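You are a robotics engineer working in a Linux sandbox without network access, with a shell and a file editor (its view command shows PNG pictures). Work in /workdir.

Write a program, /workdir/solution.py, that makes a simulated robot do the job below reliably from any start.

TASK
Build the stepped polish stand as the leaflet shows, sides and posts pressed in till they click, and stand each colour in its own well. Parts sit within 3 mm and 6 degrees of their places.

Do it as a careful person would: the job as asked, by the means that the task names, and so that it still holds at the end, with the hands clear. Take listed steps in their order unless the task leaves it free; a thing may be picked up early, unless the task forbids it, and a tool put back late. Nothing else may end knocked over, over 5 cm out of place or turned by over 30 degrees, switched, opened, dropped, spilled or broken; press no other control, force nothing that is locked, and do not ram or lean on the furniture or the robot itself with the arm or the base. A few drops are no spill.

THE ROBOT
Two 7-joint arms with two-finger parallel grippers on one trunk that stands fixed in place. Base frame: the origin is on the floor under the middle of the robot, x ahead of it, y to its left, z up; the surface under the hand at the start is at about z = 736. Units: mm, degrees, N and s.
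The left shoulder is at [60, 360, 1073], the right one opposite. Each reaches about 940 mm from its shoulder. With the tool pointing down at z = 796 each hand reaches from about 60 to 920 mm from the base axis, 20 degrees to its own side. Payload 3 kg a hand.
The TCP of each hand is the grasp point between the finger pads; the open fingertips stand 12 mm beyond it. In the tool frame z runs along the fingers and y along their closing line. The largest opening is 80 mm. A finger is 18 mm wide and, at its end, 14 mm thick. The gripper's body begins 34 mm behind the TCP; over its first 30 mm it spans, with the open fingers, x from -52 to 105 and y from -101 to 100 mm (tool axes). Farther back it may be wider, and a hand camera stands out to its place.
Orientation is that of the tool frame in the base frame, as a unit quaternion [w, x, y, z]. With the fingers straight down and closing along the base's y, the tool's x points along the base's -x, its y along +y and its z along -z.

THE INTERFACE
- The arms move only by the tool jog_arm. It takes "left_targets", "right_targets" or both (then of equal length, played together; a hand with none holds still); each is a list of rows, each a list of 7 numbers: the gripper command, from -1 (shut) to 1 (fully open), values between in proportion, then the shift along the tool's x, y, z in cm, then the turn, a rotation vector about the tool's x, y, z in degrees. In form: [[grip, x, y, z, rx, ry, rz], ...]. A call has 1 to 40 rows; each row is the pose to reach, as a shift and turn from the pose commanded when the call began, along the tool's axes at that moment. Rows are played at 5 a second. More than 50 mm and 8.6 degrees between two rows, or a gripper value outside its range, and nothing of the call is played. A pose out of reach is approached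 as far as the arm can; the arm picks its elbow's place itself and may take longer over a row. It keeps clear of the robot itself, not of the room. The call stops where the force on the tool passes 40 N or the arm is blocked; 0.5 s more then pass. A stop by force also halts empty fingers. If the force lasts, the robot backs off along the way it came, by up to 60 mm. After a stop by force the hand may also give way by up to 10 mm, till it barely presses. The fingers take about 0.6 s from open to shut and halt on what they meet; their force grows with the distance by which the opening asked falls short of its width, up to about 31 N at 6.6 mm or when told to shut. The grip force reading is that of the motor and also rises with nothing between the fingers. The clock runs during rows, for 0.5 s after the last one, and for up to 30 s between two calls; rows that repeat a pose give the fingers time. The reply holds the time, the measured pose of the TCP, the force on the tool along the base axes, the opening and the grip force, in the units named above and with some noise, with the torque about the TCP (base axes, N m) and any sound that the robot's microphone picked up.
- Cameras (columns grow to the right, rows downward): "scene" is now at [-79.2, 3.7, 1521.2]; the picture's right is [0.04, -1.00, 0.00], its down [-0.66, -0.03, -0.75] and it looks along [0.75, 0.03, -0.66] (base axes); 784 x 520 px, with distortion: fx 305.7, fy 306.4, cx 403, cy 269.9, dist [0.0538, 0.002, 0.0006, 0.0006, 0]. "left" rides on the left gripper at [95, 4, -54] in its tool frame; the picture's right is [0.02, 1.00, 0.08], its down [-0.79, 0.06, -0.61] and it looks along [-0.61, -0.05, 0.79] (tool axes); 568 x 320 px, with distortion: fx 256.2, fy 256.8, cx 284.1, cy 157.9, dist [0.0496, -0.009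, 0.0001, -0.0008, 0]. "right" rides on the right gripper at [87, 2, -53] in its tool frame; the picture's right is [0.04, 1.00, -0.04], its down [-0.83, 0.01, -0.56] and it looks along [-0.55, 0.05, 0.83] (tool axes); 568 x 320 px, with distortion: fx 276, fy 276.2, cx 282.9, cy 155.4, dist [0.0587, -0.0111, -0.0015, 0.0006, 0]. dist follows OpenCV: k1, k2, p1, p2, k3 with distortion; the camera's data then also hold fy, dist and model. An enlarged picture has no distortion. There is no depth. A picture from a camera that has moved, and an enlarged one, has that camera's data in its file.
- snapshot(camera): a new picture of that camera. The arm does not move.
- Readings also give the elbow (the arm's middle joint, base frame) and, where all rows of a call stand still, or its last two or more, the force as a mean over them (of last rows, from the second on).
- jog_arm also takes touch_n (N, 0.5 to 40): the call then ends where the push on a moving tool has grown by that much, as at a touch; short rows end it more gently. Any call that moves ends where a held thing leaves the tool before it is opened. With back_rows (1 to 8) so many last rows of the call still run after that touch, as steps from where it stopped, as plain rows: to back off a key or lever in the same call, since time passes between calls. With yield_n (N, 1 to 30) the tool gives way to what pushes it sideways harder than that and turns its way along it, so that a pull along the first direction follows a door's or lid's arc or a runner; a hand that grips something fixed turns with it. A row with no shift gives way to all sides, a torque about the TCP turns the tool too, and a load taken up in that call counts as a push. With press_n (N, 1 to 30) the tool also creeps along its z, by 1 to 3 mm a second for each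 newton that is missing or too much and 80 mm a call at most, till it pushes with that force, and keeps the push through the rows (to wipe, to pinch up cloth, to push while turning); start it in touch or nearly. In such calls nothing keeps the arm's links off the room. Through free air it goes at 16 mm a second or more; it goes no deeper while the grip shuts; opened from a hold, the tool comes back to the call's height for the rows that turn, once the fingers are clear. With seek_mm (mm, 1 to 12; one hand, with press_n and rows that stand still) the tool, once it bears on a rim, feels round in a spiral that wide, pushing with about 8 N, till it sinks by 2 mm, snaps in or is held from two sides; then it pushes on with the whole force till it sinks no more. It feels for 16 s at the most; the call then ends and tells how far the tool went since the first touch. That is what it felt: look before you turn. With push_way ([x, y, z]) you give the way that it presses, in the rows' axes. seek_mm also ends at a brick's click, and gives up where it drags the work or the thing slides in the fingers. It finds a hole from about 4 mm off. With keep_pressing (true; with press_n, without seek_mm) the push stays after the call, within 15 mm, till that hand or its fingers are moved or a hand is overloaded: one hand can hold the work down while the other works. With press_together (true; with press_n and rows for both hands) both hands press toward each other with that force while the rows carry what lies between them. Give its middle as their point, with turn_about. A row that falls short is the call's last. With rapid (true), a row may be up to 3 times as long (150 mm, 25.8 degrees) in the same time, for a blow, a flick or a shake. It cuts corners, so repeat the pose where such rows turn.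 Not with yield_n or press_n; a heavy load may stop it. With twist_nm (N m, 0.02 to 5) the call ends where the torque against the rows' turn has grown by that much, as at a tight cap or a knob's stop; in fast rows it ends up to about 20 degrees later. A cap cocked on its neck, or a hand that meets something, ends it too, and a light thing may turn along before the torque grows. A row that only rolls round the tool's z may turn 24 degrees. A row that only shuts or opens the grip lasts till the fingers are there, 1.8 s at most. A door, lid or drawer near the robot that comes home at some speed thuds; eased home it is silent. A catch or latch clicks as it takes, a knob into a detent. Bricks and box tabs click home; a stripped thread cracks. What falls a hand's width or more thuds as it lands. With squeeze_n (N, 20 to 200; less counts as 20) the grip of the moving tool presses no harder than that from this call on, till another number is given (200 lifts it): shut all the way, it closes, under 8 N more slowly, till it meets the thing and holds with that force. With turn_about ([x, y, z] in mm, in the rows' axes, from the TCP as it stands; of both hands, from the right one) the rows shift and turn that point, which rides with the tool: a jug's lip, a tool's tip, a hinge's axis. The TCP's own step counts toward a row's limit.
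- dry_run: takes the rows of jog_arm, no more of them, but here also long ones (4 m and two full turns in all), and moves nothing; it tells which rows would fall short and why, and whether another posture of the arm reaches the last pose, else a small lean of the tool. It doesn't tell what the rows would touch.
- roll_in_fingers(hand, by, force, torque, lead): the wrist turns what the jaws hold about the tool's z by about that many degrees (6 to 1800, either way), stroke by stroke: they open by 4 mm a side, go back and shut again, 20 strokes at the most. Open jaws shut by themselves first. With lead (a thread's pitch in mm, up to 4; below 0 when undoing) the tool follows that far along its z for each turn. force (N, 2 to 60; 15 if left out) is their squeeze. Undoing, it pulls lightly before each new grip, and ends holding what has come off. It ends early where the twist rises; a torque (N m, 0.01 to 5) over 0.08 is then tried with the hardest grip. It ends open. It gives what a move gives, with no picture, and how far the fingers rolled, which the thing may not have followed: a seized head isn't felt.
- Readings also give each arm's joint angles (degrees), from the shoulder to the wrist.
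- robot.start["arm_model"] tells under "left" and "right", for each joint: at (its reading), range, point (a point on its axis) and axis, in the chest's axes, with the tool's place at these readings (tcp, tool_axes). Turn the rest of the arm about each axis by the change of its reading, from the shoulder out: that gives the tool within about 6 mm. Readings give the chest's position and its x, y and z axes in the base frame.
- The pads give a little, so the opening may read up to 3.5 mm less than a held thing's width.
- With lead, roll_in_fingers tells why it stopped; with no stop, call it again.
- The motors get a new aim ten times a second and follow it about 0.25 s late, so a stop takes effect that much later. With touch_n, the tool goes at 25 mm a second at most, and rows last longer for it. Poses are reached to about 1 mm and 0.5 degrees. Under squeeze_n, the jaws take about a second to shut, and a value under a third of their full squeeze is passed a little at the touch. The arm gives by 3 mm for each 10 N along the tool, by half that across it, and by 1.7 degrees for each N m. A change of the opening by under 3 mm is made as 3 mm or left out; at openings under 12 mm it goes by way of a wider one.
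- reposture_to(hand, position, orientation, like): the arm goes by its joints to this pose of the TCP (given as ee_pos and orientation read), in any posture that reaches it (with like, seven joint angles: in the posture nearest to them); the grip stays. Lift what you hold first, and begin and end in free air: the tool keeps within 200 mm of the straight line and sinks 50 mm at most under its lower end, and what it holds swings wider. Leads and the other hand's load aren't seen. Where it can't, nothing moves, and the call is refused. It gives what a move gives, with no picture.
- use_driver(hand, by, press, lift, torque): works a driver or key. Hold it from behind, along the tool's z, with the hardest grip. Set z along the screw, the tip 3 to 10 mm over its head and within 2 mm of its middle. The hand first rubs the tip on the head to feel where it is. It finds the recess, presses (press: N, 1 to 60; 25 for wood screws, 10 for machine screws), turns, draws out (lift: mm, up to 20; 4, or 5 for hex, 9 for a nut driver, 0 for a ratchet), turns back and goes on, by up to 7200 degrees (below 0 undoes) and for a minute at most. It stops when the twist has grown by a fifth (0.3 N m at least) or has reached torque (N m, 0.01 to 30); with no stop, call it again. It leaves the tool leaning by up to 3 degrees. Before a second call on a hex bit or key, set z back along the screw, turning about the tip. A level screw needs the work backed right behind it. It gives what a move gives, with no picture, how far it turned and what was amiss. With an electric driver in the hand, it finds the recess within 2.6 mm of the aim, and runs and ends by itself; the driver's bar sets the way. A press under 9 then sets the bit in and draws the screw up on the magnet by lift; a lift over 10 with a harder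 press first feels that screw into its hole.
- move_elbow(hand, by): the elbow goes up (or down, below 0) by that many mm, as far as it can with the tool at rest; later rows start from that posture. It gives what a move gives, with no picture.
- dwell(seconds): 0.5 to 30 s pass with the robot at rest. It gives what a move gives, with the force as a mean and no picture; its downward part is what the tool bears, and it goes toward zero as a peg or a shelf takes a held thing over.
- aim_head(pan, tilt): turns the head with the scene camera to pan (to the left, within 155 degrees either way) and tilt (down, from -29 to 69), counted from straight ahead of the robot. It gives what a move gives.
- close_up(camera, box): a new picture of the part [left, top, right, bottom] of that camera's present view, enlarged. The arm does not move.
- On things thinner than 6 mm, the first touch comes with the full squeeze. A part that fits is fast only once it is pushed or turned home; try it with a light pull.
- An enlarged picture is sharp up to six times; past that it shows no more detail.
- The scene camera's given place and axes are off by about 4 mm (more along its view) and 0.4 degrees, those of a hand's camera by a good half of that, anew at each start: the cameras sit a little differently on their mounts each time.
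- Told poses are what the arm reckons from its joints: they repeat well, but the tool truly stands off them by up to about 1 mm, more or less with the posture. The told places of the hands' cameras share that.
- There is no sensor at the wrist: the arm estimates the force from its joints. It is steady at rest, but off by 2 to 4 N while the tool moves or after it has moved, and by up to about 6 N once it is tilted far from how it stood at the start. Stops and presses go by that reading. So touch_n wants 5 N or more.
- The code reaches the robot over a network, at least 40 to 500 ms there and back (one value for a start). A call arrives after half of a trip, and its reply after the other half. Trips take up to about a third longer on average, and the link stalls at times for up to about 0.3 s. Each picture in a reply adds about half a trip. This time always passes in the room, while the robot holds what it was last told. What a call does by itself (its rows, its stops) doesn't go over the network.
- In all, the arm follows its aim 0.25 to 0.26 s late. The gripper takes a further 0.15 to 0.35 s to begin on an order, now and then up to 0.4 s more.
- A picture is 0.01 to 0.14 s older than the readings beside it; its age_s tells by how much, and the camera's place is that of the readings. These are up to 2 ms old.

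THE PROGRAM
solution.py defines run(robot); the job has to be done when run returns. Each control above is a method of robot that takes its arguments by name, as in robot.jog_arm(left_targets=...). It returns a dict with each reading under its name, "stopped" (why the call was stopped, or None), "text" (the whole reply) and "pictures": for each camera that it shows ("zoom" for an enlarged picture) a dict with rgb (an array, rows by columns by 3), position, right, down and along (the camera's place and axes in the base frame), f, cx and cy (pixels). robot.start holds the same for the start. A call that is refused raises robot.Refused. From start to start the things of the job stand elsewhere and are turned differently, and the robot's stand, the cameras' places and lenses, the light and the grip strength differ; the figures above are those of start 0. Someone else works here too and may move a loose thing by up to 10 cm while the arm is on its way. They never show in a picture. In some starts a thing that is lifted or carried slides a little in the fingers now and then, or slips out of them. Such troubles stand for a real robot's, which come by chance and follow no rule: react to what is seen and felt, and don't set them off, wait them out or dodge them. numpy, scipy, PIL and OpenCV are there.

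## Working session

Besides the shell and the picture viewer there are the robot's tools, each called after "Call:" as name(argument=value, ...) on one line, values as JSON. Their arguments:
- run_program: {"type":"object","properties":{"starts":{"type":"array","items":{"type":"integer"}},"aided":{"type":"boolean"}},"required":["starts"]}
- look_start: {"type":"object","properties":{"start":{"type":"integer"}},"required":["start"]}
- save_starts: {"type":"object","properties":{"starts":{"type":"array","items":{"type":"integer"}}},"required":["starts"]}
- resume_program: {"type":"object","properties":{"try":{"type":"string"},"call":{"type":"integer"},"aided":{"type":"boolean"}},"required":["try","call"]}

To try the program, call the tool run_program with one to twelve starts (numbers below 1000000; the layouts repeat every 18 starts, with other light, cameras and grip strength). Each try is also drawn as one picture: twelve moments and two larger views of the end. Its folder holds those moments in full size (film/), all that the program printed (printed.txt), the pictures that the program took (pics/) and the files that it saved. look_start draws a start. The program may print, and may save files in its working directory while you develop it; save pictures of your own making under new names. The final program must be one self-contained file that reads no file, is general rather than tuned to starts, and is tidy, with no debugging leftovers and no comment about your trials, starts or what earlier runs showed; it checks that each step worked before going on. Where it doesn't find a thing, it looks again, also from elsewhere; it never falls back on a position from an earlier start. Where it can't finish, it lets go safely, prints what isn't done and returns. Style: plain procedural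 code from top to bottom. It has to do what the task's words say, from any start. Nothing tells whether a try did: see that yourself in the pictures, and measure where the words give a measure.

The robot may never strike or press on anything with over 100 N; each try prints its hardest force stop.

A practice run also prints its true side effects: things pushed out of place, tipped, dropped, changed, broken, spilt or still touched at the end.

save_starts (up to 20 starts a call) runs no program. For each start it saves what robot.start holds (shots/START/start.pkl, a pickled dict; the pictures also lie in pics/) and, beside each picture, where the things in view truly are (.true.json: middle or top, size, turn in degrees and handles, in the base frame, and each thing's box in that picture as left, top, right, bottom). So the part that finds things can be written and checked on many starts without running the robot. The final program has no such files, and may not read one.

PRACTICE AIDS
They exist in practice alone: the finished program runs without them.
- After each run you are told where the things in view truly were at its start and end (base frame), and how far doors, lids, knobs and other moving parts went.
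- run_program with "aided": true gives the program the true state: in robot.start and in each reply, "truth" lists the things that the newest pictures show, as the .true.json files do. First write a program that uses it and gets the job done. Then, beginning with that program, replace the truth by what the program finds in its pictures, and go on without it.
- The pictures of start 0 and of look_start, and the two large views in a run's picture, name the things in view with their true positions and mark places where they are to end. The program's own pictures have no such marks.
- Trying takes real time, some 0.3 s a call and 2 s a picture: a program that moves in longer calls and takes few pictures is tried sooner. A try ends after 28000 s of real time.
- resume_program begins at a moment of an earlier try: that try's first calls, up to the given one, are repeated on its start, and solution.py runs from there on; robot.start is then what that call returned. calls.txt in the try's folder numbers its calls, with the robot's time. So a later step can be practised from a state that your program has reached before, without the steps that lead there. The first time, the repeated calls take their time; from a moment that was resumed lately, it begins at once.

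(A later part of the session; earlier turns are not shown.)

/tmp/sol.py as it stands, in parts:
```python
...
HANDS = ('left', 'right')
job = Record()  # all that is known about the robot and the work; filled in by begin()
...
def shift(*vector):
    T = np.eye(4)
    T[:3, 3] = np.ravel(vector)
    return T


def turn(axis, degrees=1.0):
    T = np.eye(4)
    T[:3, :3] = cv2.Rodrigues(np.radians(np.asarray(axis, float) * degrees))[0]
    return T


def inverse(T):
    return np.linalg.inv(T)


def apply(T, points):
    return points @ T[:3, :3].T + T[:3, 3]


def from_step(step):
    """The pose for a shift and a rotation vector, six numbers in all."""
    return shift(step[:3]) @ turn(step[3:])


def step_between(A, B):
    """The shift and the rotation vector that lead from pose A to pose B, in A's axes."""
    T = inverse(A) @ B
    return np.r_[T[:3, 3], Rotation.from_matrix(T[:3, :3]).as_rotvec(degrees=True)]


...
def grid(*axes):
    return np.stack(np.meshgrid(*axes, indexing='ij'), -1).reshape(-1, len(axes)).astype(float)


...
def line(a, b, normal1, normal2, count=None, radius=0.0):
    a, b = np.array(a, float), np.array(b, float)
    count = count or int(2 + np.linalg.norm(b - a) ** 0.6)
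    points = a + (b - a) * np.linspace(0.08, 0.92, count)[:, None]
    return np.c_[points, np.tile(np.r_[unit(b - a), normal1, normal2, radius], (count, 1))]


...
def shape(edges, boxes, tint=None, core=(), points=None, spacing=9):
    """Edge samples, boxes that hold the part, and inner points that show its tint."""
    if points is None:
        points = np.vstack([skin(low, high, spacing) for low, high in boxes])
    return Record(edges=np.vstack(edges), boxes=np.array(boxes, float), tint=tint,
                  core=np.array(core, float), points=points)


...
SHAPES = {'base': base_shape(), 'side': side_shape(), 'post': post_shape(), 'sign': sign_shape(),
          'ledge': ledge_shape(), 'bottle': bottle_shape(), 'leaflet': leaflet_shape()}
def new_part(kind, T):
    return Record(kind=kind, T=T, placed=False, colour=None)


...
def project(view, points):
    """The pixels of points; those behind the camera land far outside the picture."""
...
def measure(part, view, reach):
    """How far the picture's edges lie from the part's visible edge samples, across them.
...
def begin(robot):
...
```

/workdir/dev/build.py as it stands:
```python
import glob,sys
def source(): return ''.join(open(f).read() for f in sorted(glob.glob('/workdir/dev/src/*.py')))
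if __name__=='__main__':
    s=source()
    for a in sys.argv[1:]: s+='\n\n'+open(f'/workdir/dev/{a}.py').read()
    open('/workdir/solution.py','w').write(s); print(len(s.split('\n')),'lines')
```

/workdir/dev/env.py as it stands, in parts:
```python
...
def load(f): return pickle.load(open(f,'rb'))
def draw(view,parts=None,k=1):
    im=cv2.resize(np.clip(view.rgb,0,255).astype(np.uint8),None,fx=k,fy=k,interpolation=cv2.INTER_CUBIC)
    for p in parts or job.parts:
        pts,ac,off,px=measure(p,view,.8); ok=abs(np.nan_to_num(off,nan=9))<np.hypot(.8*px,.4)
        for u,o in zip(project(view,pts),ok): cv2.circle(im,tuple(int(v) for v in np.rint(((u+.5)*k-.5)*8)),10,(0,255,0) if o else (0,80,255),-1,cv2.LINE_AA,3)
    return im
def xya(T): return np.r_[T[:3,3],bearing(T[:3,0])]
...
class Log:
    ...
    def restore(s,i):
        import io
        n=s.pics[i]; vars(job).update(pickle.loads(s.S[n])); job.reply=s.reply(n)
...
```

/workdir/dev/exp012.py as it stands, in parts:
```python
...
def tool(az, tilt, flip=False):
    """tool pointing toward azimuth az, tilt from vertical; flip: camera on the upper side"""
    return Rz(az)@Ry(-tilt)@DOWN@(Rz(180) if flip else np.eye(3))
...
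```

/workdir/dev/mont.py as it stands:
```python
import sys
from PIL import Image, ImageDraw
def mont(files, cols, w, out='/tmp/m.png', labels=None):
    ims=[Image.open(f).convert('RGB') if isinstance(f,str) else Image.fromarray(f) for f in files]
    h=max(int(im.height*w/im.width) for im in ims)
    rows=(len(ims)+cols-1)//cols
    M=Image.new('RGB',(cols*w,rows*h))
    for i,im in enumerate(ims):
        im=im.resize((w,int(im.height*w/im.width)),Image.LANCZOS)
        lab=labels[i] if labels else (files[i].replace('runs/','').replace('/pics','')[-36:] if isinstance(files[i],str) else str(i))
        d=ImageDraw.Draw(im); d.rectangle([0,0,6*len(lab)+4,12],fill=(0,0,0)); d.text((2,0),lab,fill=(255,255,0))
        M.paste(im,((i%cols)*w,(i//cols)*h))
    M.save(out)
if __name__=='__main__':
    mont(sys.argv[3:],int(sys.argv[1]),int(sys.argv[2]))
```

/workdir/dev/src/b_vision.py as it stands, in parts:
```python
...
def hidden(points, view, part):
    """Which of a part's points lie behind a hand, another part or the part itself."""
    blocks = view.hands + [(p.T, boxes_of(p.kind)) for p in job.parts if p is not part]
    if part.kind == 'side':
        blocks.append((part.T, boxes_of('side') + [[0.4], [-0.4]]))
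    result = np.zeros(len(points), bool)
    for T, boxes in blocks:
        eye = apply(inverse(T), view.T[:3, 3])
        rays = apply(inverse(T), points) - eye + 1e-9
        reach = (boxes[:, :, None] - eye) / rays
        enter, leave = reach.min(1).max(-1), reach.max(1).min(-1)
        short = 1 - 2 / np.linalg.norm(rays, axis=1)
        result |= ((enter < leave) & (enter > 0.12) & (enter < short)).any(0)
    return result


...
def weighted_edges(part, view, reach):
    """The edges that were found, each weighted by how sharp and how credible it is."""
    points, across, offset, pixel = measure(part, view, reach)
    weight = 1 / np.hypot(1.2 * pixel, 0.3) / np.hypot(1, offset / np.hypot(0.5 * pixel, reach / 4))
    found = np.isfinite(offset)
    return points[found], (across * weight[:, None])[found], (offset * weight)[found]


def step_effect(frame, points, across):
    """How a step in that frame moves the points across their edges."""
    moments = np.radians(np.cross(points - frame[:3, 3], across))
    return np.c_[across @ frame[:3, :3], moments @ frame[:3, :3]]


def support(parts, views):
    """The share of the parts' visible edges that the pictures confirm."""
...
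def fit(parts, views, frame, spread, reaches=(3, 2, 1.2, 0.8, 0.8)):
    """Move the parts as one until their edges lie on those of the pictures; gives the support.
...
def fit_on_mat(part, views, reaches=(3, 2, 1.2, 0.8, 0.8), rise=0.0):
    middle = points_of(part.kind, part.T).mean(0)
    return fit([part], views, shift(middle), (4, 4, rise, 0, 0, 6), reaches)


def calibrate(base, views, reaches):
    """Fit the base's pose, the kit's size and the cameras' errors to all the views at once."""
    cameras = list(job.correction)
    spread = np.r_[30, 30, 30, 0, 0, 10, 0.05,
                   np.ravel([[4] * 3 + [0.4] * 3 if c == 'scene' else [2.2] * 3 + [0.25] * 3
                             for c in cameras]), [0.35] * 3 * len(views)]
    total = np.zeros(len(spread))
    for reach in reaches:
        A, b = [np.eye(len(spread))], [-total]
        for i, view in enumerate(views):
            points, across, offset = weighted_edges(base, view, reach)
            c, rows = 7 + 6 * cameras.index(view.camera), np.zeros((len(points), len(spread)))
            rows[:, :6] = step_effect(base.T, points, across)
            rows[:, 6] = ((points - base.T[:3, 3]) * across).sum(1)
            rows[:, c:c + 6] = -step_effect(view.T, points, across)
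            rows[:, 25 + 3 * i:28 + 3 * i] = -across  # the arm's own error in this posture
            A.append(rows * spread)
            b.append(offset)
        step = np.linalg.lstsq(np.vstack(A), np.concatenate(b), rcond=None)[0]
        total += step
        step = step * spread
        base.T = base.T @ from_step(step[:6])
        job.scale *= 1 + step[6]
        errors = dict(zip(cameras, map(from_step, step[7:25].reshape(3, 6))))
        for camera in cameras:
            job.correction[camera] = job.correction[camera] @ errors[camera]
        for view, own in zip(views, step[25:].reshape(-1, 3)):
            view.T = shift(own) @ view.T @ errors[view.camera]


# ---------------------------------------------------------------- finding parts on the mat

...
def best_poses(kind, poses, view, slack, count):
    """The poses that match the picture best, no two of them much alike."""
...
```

View /tmp/m.png

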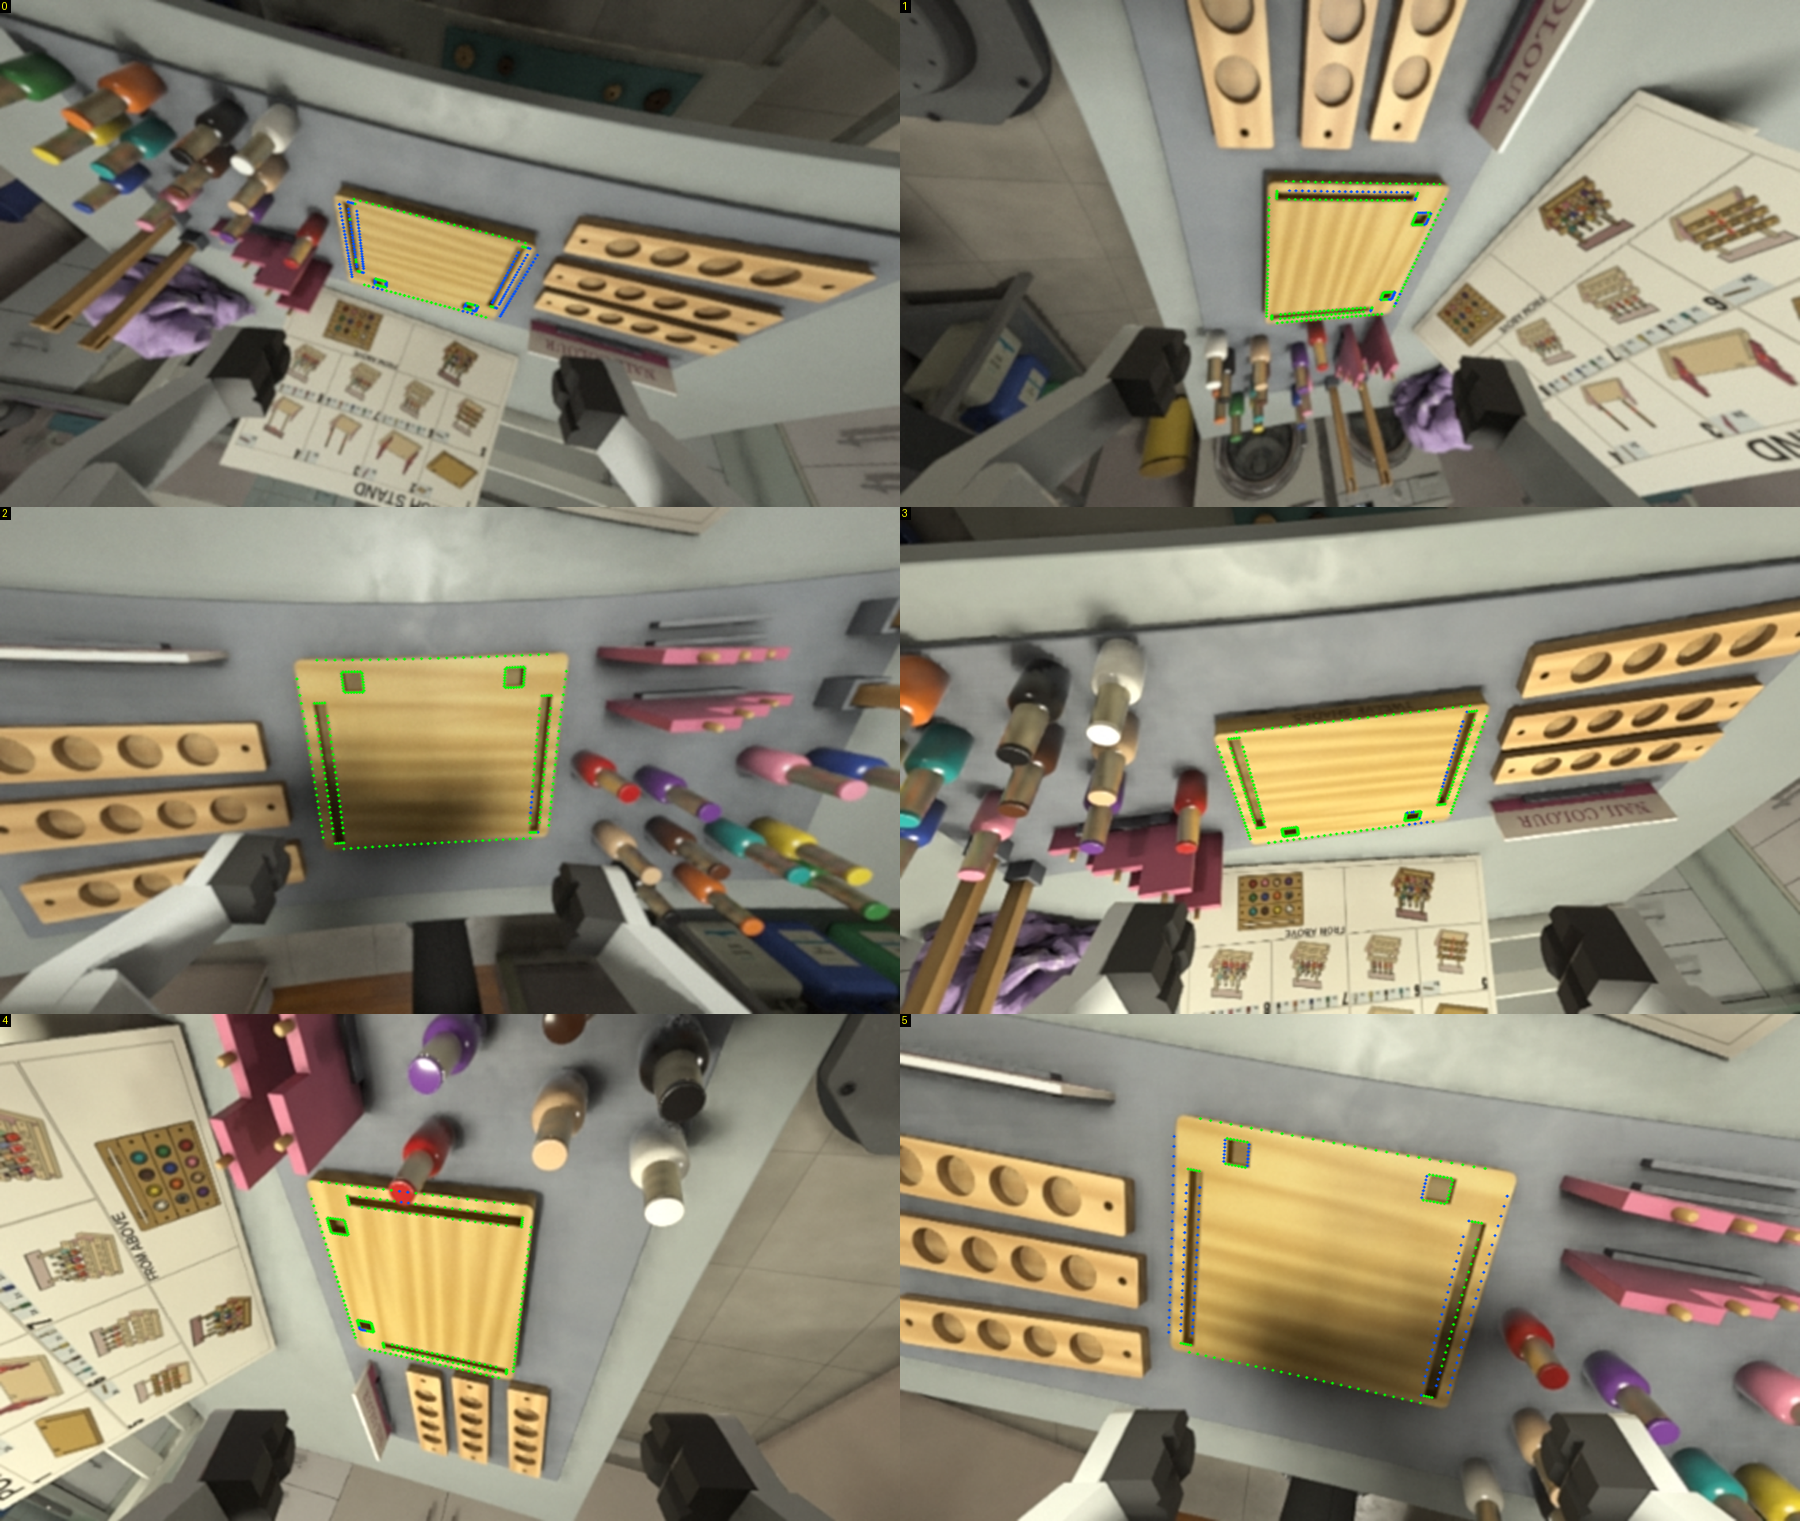

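```bash
cd /workdir/dev && python3 - <<'E'
s=open('src/b_vision.py').read()
a=s.index('def calibrate('); b=s.index('# ---------------------------------------------------------------- finding parts')
s=s[:a]+'''def calibrate(base, views):
    """Fit the base's pose, the kit's size and the cameras' errors to all the views at once.

    Gives the support in the view that agrees least.
    """
    cameras = list(job.correction)
    spread = np.r_[30, 30, 30, 0, 0, 10, 0.05, 4, 4, 9, 0.4, 0.4, 0.4,
                   [2.2, 2.2, 3.5, 0.25, 0.25, 0.25] * 2, [0.35] * 3 * len(views)]
    total = np.zeros(len(spread))
    near = np.array([shift(offset) @ base.T for offset in grid(*[np.arange(-28, 29, 4)] * 3)])
    for i, view in enumerate(views):
        seen = new_part('base', best_poses('base', near, view, 4, 1)[0])
        fit([seen], [view], seen.T, (4, 4, 4, 0, 0, 2))
        own = base.T[:3, 3] - seen.T[:3, 3]
        view.T = shift(own) @ view.T
        total[25 + 3 * i:28 + 3 * i] = own / spread[-1]
    for reach in (2, 2, 1.5, 1.2, 0.8, 0.8):
        A, b = [np.eye(len(spread))], [-total]
        for i, view in enumerate(views):
            points, across, offset = weighted_edges(base, view, reach)
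            c, rows = 7 + 6 * cameras.index(view.camera), np.zeros((len(points), len(spread)))
            rows[:, :6] = step_effect(base.T, points, across)
            rows[:, 6] = ((points - base.T[:3, 3]) * across).sum(1)
            rows[:, c:c + 6] = -step_effect(view.T, points, across)
            rows[:, 25 + 3 * i:28 + 3 * i] = -across  # the arm's own error in this posture
            A.append(rows * spread)
            b.append(offset)
        step = np.linalg.lstsq(np.vstack(A), np.concatenate(b), rcond=None)[0]
        total += step
        step = step * spread
        base.T = base.T @ from_step(step[:6])
        job.scale *= 1 + step[6]
        errors = dict(zip(cameras, map(from_step, step[7:25].reshape(3, 6))))
        for camera in cameras:
            job.correction[camera] = job.correction[camera] @ errors[camera]
        for view, own in zip(views, step[25:].reshape(-1, 3)):
            view.T = shift(own) @ view.T @ errors[view.camera]
    job.dbg = (total * spread)[25:].reshape(-1, 3)
    return min(support([base], [view]) for view in views)


'''+s[b:]
s=s.replace("for p in job.parts if p is not part]\n    if part.kind == 'side'","for p in job.parts\n                           if p is not part and not p.kind == part.kind == 'base']\n    if part.kind == 'side'")
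open('src/b_vision.py','w').write(s)
E
cat > t4.py <<'E'
from env import *
import json
ims=[]
for st in (13,14,15,16,17):
  for sel in ([1,3,4,5,6,7,8],[1,3,5,6,8]):
    G=Log(f'014_start{st}'); begin(G); G.restore(3)
    hv=[G.view(i) for i in sel]
    base=job.base
    t=time.time()
    calibrate(base,hv)
    print(st,xya(base.T),round(job.scale,4),np.array([support([base],[v]) for v in hv]),round(time.time()-t,1))
    print('   ',*[step_between(np.eye(4),job.correction[c]) for c in job.correction]); print('   own',job.dbg.ravel())
    if len(sel)==7:
        tr=json.load(open(f'/workdir/shots/{st}/pics/000_scene.true.json'))['things']
        print('   truth z',tr[0]['foot_top_z'],[t['size'][0]/226 for t in tr if 'ledge' in t['name']][:1])
        tiles=[G.view(9),G.view(10)]
        for name,vs in (('hand',hv[1:]),('scene',tiles)):
            E=[]
            ps=[new_part('bottle' if 'tester' in t['name'] else 'ledge',shift(*t['centre'][:2],base.T[2,3])@turn(Z,t['yaw']-90)) for t in tr if 'bottle' in t['name']]
            job.parts=[base]+ps
            for p in ps:
                T=p.T; s=fit_on_mat(p,vs); E.append((p.T-T)[:2,3])
            E=np.array(E); k=np.array([p.kind=='bottle' for p in ps])
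            print('   ',name,'bottles',E[k].mean(0),E[k].std(0),'ledges',E[~k].mean(0))
E
python3 t4.py
```

```text
13 [ 729.83 -114.36  748.77  -10.24] 0.9653 [0.99 0.92 0.9  0.99 0.9  0.97 0.99] 2.9
    [-1.05 -3.28  2.83 -0.35 -0.07 -0.33] [ 0.76  2.14 -0.66  0.05  0.04  0.  ] [-0.81  0.56 -4.73  0.08 -0.21  0.02]
   own [ 0.02  0.01  0.01 -0.18  0.18 -0.25 -0.22  0.22 -0.27 -0.62  0.07  0.19  0.29 -0.23  0.25  0.22  0.07 -0.02  0.49 -0.32  0.08]
   truth z [748.0, 800.0] [0.9646017699115044]
    hand bottles [-0.15  0.57] [0.33 0.61] ledges [-0.29  0.39]
    scene bottles [-0.15 -0.13] [0.29 0.34] ledges [-0.23  0.58]
13 [ 729.91 -114.27  748.51  -10.22] 0.9645 [0.99 0.92 0.99 0.9  0.99] 2.1
    [-0.9  -3.17  3.9  -0.35 -0.08 -0.34] [ 0.6   2.26 -0.18  0.06  0.1   0.01] [-0.38 -0.2  -4.43 -0.02 -0.26  0.02]
   own [ 0.02  0.    0.01 -0.28  0.1  -0.35 -0.42  0.26  0.13  0.28 -0.22  0.17  0.39 -0.14  0.03]
14 [709.99 182.01 743.79  13.96] 0.9513 [0.99 0.99 0.99 0.99 0.99 0.89 0.99] 2.8
    [ 4.    3.3  -0.65 -0.5   0.3   0.12] [ 1.79  0.72 -2.2   0.17  0.01  0.1 ] [-0.19 -0.19  0.64  0.12  0.07 -0.15]
   own [-0.01 -0.03 -0.02  0.1   0.04  0.09  0.06  0.04 -0.02  0.09  0.03  0.03 -0.05 -0.1  -0.1  -0.1   0.04 -0.12 -0.09 -0.01  0.13]
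   truth z [745.0, 796.0] [0.9513274336283186]
    hand bottles [0.12 0.3 ] [0.34 0.37] ledges [0.73 0.52]
    scene bottles [ 0.48 -0.34] [0.33 0.33] ledges [0.43 0.63]
14 [709.97 182.04 743.77  13.97] 0.9505 [0.99 0.99 0.99 0.98 0.99] 2.0
    [ 4.05  3.3   0.2  -0.5   0.29  0.11] [ 1.65  0.57 -1.89  0.15  0.02  0.09] [-0.   -0.26  0.79  0.11  0.03 -0.17]
   own [-0.01 -0.03 -0.02  0.08  0.06  0.04  0.09 -0.    0.03 -0.06  0.01 -0.12 -0.1  -0.04  0.06]
15 [749.69  70.15 736.7    4.59] 0.9798 [0.99 0.91 0.94 0.99 0.93 0.9  0.99] 2.8
    [-3.98  2.18 -4.49 -0.52 -0.1   0.25] [-1.03 -0.92 -2.54  0.05  0.01 -0.34] [-1.39 -0.27  3.93  0.22 -0.02  0.11]
   own [-0.02  0.03 -0.01  0.02 -0.06  0.03 -0.05  0.02  0.02  0.05 -0.09 -0.03 -0.   -0.03  0.07 -0.02  0.06 -0.14  0.02  0.07  0.05]
   truth z [739.0, 792.0] [0.9734513274336283]
    hand bottles [ 0.27 -1.63] [0.53 0.61] ledges [0.07 1.76]
    scene bottles [ 0.47 -1.97] [0.53 0.53] ledges [-0.08  1.99]
15 [749.62  70.14 736.78   4.61] 0.979 [0.99 0.92 0.99 0.93 0.99] 2.1
    [-3.82  2.17 -3.65 -0.51 -0.11  0.24] [-0.75 -0.77 -2.26  0.07 -0.03 -0.35] [-1.09 -0.39  3.98  0.19 -0.07  0.08]
   own [-0.02  0.03 -0.01  0.01 -0.07  0.03  0.03 -0.06  0.01 -0.01  0.04  0.01 -0.02  0.07 -0.04]
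16 [755.46   1.86 743.97  -2.16] 0.995 [0.99 0.91 0.89 0.97 0.9  0.89 0.99] 2.8
    [-5.35 -3.66 -8.14 -0.35  0.03 -0.02] [ 1.83  0.22  1.01  0.05  0.33 -0.2 ] [-0.53 -0.49  2.22  0.02 -0.05 -0.07]
   own [ 0.    0.04  0.03 -0.    0.09 -0.14 -0.13 -0.07 -0.02 -0.02 -0.06  0.11  0.05  0.16  0.09  0.21 -0.14 -0.1  -0.1  -0.02  0.04]
   truth z [747.0, 800.0] [0.9823008849557522]
    hand bottles [ 0.64 -2.49] [0.5  0.87] ledges [1.7  2.52]
    scene bottles [ 0.4  -1.18] [0.55 1.42] ledges [1.49 2.93]
16 [755.54   1.75 743.88  -2.13] 0.9946 [0.99 0.91 0.97 0.9  0.99] 2.0
    [-4.98 -3.56 -7.67 -0.35  0.01 -0.03] [ 2.05  0.1   1.13  0.05  0.31 -0.21] [-0.23 -0.55  2.37 -0.   -0.08 -0.1 ]
   own [ 0.    0.04  0.03  0.03 -0.02 -0.1  -0.04 -0.04  0.09  0.    0.   -0.    0.01  0.01 -0.02]
17 [717.32 136.93 746.59   9.66] 0.9842 [0.99 0.9  0.88 0.95 0.93 0.91 0.99] 2.7
    [-2.96 -1.45 -9.71 -0.46 -0.11  0.31] [-0.33  1.44 -2.14  0.06 -0.16  0.03] [-0.33 -0.5   3.05 -0.06 -0.03 -0.11]
   own [-0.01  0.02  0.02  0.03  0.12  0.01 -0.17  0.   -0.28 -0.1  -0.09  0.24 -0.02  0.08 -0.05  0.24  0.03  0.05  0.02 -0.17  0.02]
   truth z [747.0, 800.0] [0.9823008849557522]
    hand bottles [ 0.32 -1.17] [0.33 0.61] ledges [-0.21 -0.03]
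    scene bottles [ 0.54 -1.77] [0.33 0.47] ledges [-0.87  0.41]
17 [717.41 136.98 746.37   9.72] 0.9834 [0.99 0.9  0.94 0.93 0.99] 2.0
    [-2.45 -1.38 -8.57 -0.47 -0.14  0.27] [-0.7   0.94 -1.85 -0.02 -0.08 -0.01] [-0.14 -0.36  3.45 -0.01 -0.04 -0.17]
   own [-0.    0.02  0.02  0.03 -0.01 -0.11 -0.05  0.03  0.13  0.02 -0.02 -0.04  0.01 -0.02  0.  ]
```

```bash
cd /workdir/dev && cat > t5.py <<'E'
from env import *
ims=[]
for st in (14,):
    G=Log(f'014_start{st}'); begin(G); G.restore(3)
    hv=[G.view(i) for i in [1,3,4,5,6,7,8]]
    calibrate(job.base,hv)
    for v in (hv[2],hv[4]):
        T=v.hands[HANDS.index(v.camera)][0]
        for s in (-1,1):
            c=project(v,apply(T,np.array([0,s*46,2.]))); k=9; x0,y0=int(c[0]-45),int(c[1]-45)
            im=cv2.resize((255*(v.rgb[y0:y0+90,x0:x0+90]/255)**.6).astype(np.uint8),None,fx=k,fy=k,interpolation=cv2.INTER_CUBIC)
            P=project(v,apply(T,grid((-9,9),(s*40,s*54),(12.2,-6))))
            for u in P: cv2.circle(im,tuple(int(a) for a in (u-(x0,y0)+.5)*k),3,(0,255,0),-1)
            ims.append(im)
mont(ims,2,700)
E
python3 t5.py; ls ../runs/005_start0/pics ../runs/012_start0/pics | grep -c zoom
```

```text
44
```

View /tmp/m.png

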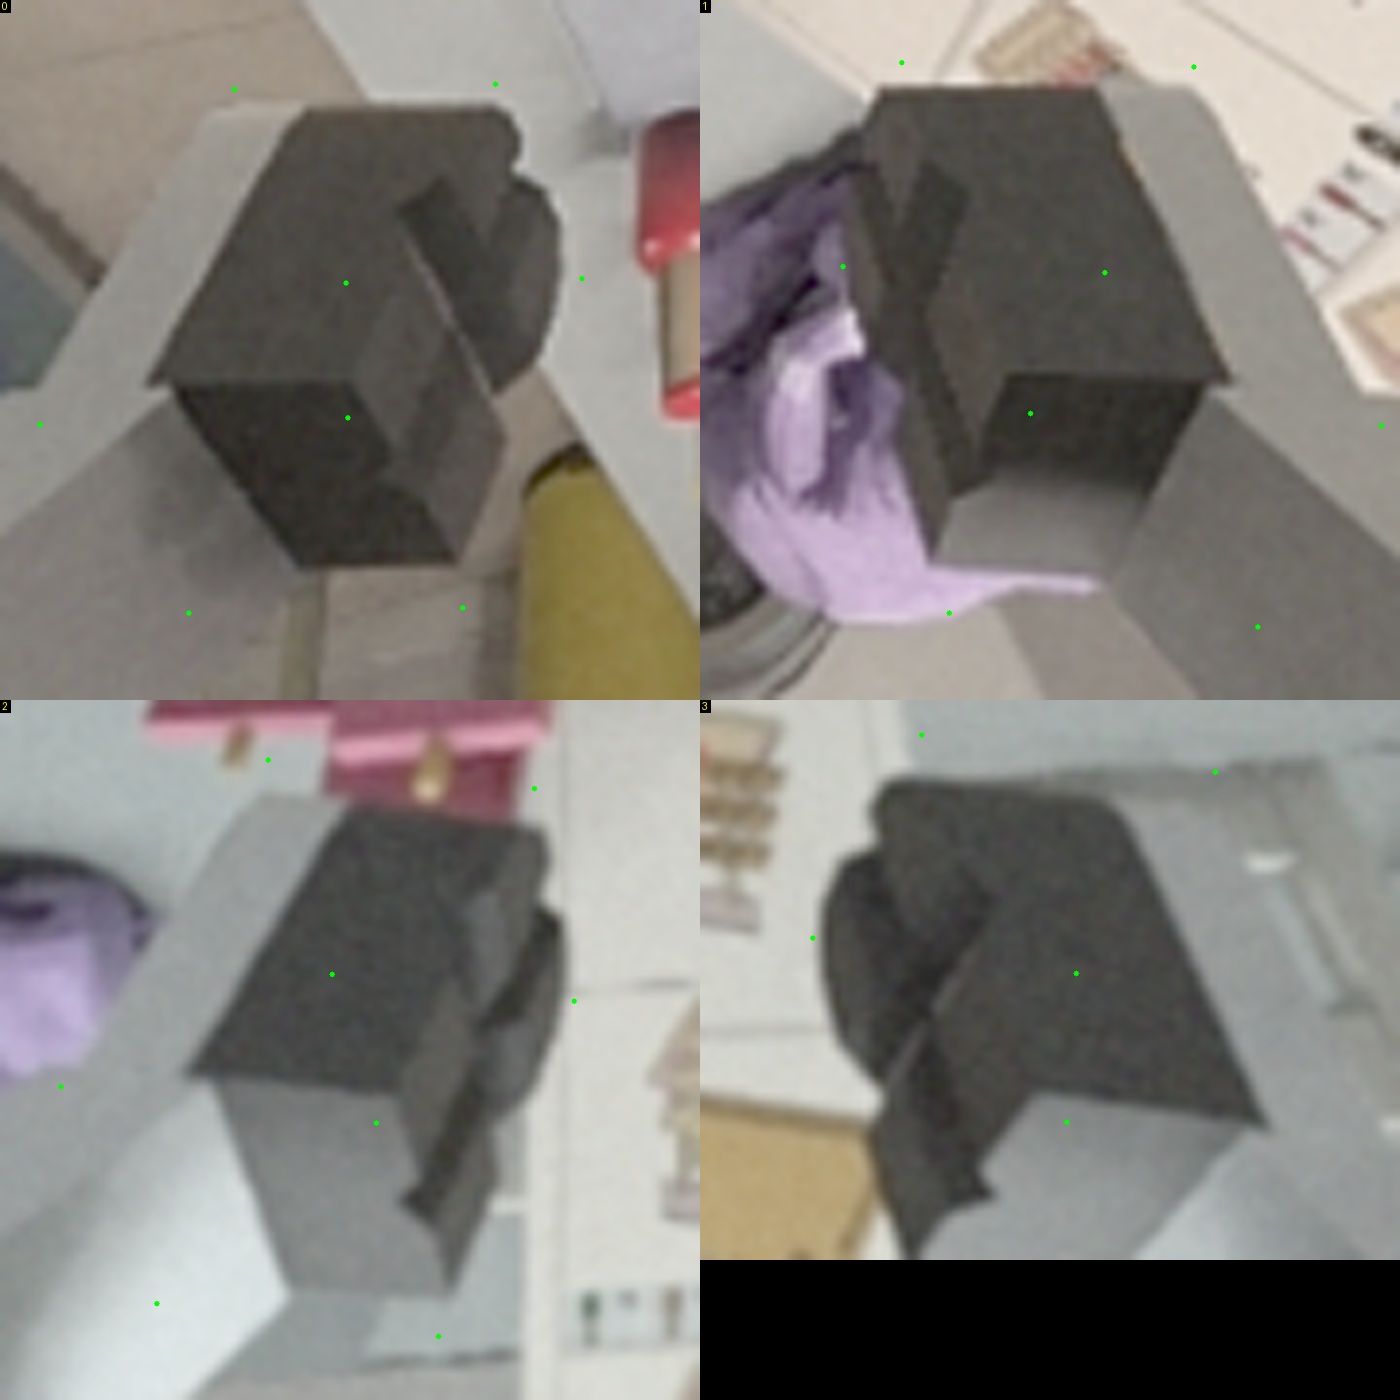

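```bash
cd /workdir/dev && cat > t5.py <<'E'
from env import *
import env, json, inspect
src=inspect.getsource(calibrate).replace("10, 0.05,","10, 1e-5,"); exec(src,env.__dict__); calibrate=env.calibrate
ims=[]
def pads(p):
    E=[]
    for s in (-1,1):
        E+=[line((8,s*(40+p[0]),-3),(8,s*(40+p[0]),3),X,X,5),line((8,s*(40+p[1]),4),(8,s*(40+p[1]),10),X,X,5),
            line((8,s*41,p[2]),(8,s*47,p[2]),X,X,5),line((8,s*41,p[3]),(8,s*47,p[3]),X,X,5),line((-8,s*41,p[4]),(-8,s*47,p[4]),X,X,5)]
    return shape(E,[((0,0,0),(1,1,1))])
V=[]
for st in (13,14,15,16,17):
    G=Log(f'014_start{st}'); begin(G); G.restore(3)
    tr=json.load(open(f'/workdir/shots/{st}/pics/000_scene.true.json'))['things']
    job.scale=(tr[0]['size'][0]+[t['size'][0] for t in tr if 'ledge' in t['name']][0])/426
    hv=[G.view(i) for i in [1,3,4,5,6,7,8]]
    calibrate(job.base,hv); print(st,job.scale,xya(job.base.T),tr[0]['foot_top_z'],tr[0]['centre'],*[step_between(np.eye(4),job.correction[c]) for c in HANDS])
    V+=hv[1:]
job.scale=1; job.parts=[]
p=np.array([8.3,8.3,11.5,-4.5,-4.5])
for it,reach in enumerate((2,1.2,.8,.8)):
    SHAPES['pads']=pads(p); O=[]
    for v in V:
        if v.hands: v.tool=v.hands[HANDS.index(v.camera)][0]; v.hands=[]
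        part=new_part('pads',v.tool)
        pts,ac,off,px=measure(part,v,reach); ac=ac@v.tool[:3,:3]
        if len(off)<50: O.append(np.full(10,np.nan)); continue
        d=np.repeat(np.array([-Y,-Y,Z,Z,Z,Y,Y,Z,Z,Z]),5,0)
        O.append(np.nanmedian((off/(ac*d).sum(1)).reshape(10,5),1))
    O=np.array(O); p=p+np.nanmedian((O[:,:5]+O[:,5:])/2,0); print(p)
print(O)
E
python3 t5.py 2>/dev/null
```

```text
13 0.9647887345037954 [ 729.83 -114.36  748.77  -10.24] [748.0, 800.0] [850.0, 135.0, 774.0] [ 0.77  2.15 -0.49  0.05  0.04  0.  ] [-0.8   0.57 -4.55  0.08 -0.21  0.02]
14 0.9507042282876788 [709.98 182.02 743.77  13.96] [745.0, 796.0] [722.0, 456.0, 771.0] [ 1.79  0.73 -1.97  0.18  0.    0.11] [-0.19 -0.18  0.85  0.12  0.07 -0.15]
15 0.9741784293029465 [749.61  70.11 736.84   4.59] [739.0, 792.0] [796.0, 333.0, 765.0] [-1.   -0.77 -0.6   0.07  0.   -0.34] [-1.38 -0.12  5.81  0.24 -0.02  0.1 ]
16 0.9835681382304885 [755.2    1.79 744.25  -2.16] [747.0, 800.0] [857.0, 264.0, 774.0] [ 1.98  0.65  4.89  0.09  0.3  -0.2 ] [-0.51 -0.04  6.06  0.07 -0.05 -0.07]
17 0.9812206708813987 [717.29 136.91 746.61   9.66] [747.0, 800.0] [764.0, 414.0, 774.0] [-0.33  1.51 -1.11  0.07 -0.16  0.03] [-0.32 -0.42  4.06 -0.05 -0.03 -0.11]
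[ 9.39  9.51 10.89 -4.94 -4.79]
[ 9.62  9.55 10.3  -5.14 -5.  ]
[ 9.45  9.51  9.83 -5.32 -5.13]
[ 9.35  9.36  9.67 -5.52 -5.15]
[[-0.24 -0.35  0.61  0.79 -0.42  0.94  0.73  0.44  0.8  -0.27]
 [ 0.1  -0.05  0.1   0.21 -0.71  0.21  0.14 -0.04  0.17  0.14]
 [-0.44 -0.51 -1.01 -0.89  0.07  0.24  0.15 -1.01 -0.82  0.14]
 [-0.53 -0.67 -0.3  -0.87   nan   nan  0.9  -1.09 -0.91 -0.75]
 [ 0.36  0.27 -0.36 -0.34  0.94  0.8   0.63 -0.25 -0.19  0.35]
 [-0.11 -0.23 -0.35 -0.4  -0.09   nan  0.23 -0.31 -0.32  0.71]
 [ 0.84  0.72   nan -0.82  0.62  0.07 -0.07 -0.26  0.25  0.55]
 [  nan   nan   nan   nan  0.79 -0.1  -0.11   nan -0.56 -0.15]
 [-0.02   nan  0.32   nan  0.51 -0.23 -0.33  0.18 -0.54  0.43]
 [  nan   nan   nan   nan   nan   nan   nan   nan   nan   nan]
 [  nan   nan   nan   nan   nan   nan   nan   nan   nan   nan]
 [  nan   nan   nan   nan   nan   nan   nan   nan   nan   nan]
 [  nan   nan   nan   nan   nan   nan   nan   nan   nan   nan]
 [  nan   nan   nan   nan   nan   nan   nan   nan   nan   nan]
 [  nan   nan   nan   nan   nan   nan   nan   nan   nan   nan]
 [  nan   nan   nan   nan   nan   nan   nan   nan   nan   nan]
 [  nan   nan   nan   nan   nan   nan   nan   nan   nan   nan]
 [  nan   nan   nan   nan   nan   nan   nan   nan   nan   nan]
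 [-1.01 -1.12   nan -0.28  0.1   0.58  0.45 -0.39  0.4    nan]
 [-1.04 -1.1   0.88 -0.14 -0.14  0.52  0.43 -0.9  -0.55   nan]
 [-0.96 -1.02   nan  0.22 -0.68  0.72  0.56   nan -0.26 -0.45]
 [  nan   nan   nan   nan   nan   nan   nan   nan   nan   nan]
 [  nan   nan   nan   nan   nan   nan   nan   nan   nan   nan]
 [  nan   nan   nan   nan   nan   nan   nan   nan   nan   nan]
 [-0.42 -0.49 -0.06  0.19 -0.84  0.21  0.12  0.09  0.49 -0.38]
 [-0.28 -0.44 -0.21 -0.07 -0.76 -0.2  -0.28 -0.28  0.02  0.47]
 [-0.17 -0.33 -0.03 -0.22 -0.95  0.18  0.03 -0.29 -0.18  0.22]
 [  nan   nan   nan   nan   nan   nan   nan   nan   nan   nan]
 [  nan   nan   nan   nan   nan   nan   nan   nan   nan   nan]
 [  nan   nan   nan   nan   nan   nan   nan   nan   nan   nan]]
```

```bash
cd /workdir/dev && cat > t5.py <<'E'
from env import *
import env, json, inspect
src=inspect.getsource(calibrate).replace("30, 0, 0, 10, 0.05,","1e-4, 0, 0, 10, 1e-5,"); exec(src,env.__dict__); calibrate=env.calibrate
ims=[]
def pads(p):
    E=[]
    for s in (-1,1):
        E+=[line((8,s*(40+p[0]),-4),(8,s*(40+p[0]),2),X,X,5),line((8,s*(40+p[1]),3),(8,s*(40+p[1]),9),X,X,5),
            line((8,s*42,p[2]),(8,s*48,p[2]),X,X,5),line((8,s*42,p[3]),(8,s*48,p[3]),X,X,5),line((-8,s*42,p[4]),(-8,s*48,p[4]),X,X,5)]
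    return shape(E,[((0,0,0),(1,1,1))])
V=[]
for st in (13,14,15,16,17):
    G=Log(f'014_start{st}'); begin(G); G.restore(3)
    tr=json.load(open(f'/workdir/shots/{st}/pics/000_scene.true.json'))['things']
    job.scale=s=(tr[0]['size'][0]+[t['size'][0] for t in tr if 'ledge' in t['name']][0])/426
    zs=[]
    for t in tr[:3]:
        h={'sign':54,'ledge':14,'bottle':76}[t['name'].split()[-1]]*s
        zs+=[t['foot_top_z'][0],t['centre'][2]-h/2,t['foot_top_z'][1]-h]
    job.base.T[2,3]=(max(zs)+min(zs))/2
    hv=[G.view(i) for i in [1,3,4,5,6,7,8]]
    calibrate(job.base,hv); print(st,job.scale,xya(job.base.T),np.ptp(zs),*[step_between(np.eye(4),job.correction[c]) for c in HANDS]); print(job.dbg.ravel())
    V+=hv[1:]
job.scale=1; job.parts=[]
p=np.array([9.3,9.3,10,-5.3,-5.3])
for it,reach in enumerate((2,1.5,1.5,1.5)):
    SHAPES['pads']=pads(p); O=[]
    for v in V:
        if v.hands: v.tool=v.hands[HANDS.index(v.camera)][0]; v.hands=[]
        part=new_part('pads',v.tool)
        pts,ac,off,px=measure(part,v,reach); ac=ac@v.tool[:3,:3]
        idx=np.linalg.norm(apply(inverse(v.tool),pts)[:,None]-SHAPES['pads'].edges[:,:3],axis=2).argmin(1)
        d=np.repeat(np.array([-Y,-Y,Z,Z,Z,Y,Y,Z,Z,Z]),5,0)
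        o=np.full(50,np.nan); o[idx]=off/(ac*d[idx]).sum(1)
        O.append(np.nanmedian(o.reshape(10,5),1))
    O=np.array(O); p=p+np.nanmedian((O[:,:5]+O[:,5:])/2,0); print(p)
print(np.nanmedian(O.reshape(10,3,10),1))
mont([draw(v,[new_part('pads',v.tool)],3)[560:,300:1400] for v in V[::3]],2,900)
E
python3 t5.py 2>/dev/null
```

```text
13 0.9647887348292004 [ 729.96 -114.38  748.29  -10.24] 0.7746478873239084 [ 0.68  1.89 -0.09  0.05  0.05  0.  ] [-0.67  0.33 -4.16  0.09 -0.23  0.01]
[ 0.02  0.01  0.01 -0.17  0.22 -0.25 -0.21  0.25 -0.29 -0.62  0.12  0.19  0.29 -0.28  0.25  0.22  0.05 -0.03  0.48 -0.37  0.07]
14 0.9507042292129038 [709.64 181.93 745.    13.96] 0.6830985915491965 [ 1.99  1.46 -2.93  0.16 -0.03  0.1 ] [-0.49  0.43 -0.16  0.1   0.1  -0.15]
[-0.01 -0.03 -0.01  0.12 -0.08  0.07  0.06 -0.03  0.03  0.14 -0.1   0.06 -0.08  0.02 -0.11 -0.13  0.1  -0.08 -0.1   0.12  0.17]
15 0.9741784249361652 [748.97  70.06 739.05   4.59] 0.6971830985916085 [-0.55  0.27 -2.45  0.03 -0.05 -0.34] [-1.67  0.98  3.95  0.22  0.02  0.11]
[-0.01  0.03 -0.01  0.02 -0.32 -0.03 -0.08 -0.17  0.1   0.11 -0.37  0.08 -0.03  0.24  0.01 -0.06  0.23 -0.07  0.04  0.36  0.17]
16 0.983568131194693 [754.33   1.73 747.26  -2.16] 0.7370892018778932 [ 2.6   2.31  2.54  0.05  0.19 -0.21] [-1.05  1.63  3.62  0.03  0.02 -0.06]
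[ 0.01  0.04  0.02 -0.02 -0.26 -0.25 -0.17 -0.27  0.11  0.   -0.41  0.25  0.08  0.49 -0.06  0.15  0.08 -0.02 -0.06  0.34  0.26]
17 0.9812206701445835 [717.15 136.88 747.11   9.66] 0.7934272300469729 [-0.16  1.74 -1.5   0.06 -0.18  0.03] [-0.4  -0.19  3.64 -0.05 -0.02 -0.11]
[-0.    0.02  0.02  0.04  0.05 -0.02 -0.16 -0.04 -0.27 -0.09 -0.16  0.28 -0.03  0.15 -0.08  0.22  0.08  0.07  0.02 -0.1   0.06]
[ 9.67  9.59  9.71 -5.23 -5.8 ]
[ 9.7   9.6   9.7  -5.24 -5.88]
[ 9.7   9.6   9.7  -5.24 -5.88]
[ 9.69  9.6   9.69 -5.24 -5.88]
[[-0.48 -0.46  0.77  0.66  0.55 -0.03 -0.02  0.65  0.56  0.15]
 [-0.52 -0.44  0.26 -0.02 -0.33  0.87  0.96  0.29  0.11 -0.17]
 [ 0.85  0.83  0.65  0.29  0.09 -0.16 -0.08  0.56  0.36  0.13]
 [-0.66 -0.61  0.06 -0.09 -0.2  -0.57 -0.49 -0.08 -0.24   nan]
 [-0.57 -0.52 -0.09 -0.51   nan  1.04  1.12 -0.04 -0.3  -0.5 ]
 [-0.1  -0.12 -0.87   nan   nan  0.17  0.19 -0.52   nan   nan]
 [-1.53 -1.85  1.09  1.14  0.57  0.93  0.87  1.05  1.37  0.21]
 [ 0.71  0.75  0.24  0.27   nan -0.74 -0.66  0.22  0.06   nan]
 [-0.65 -0.62 -0.36 -0.62 -0.58  0.08  0.07 -0.55 -0.5  -0.61]
 [ 0.2   0.24 -0.45 -0.64   nan -0.16 -0.13 -0.29   nan   nan]]
```

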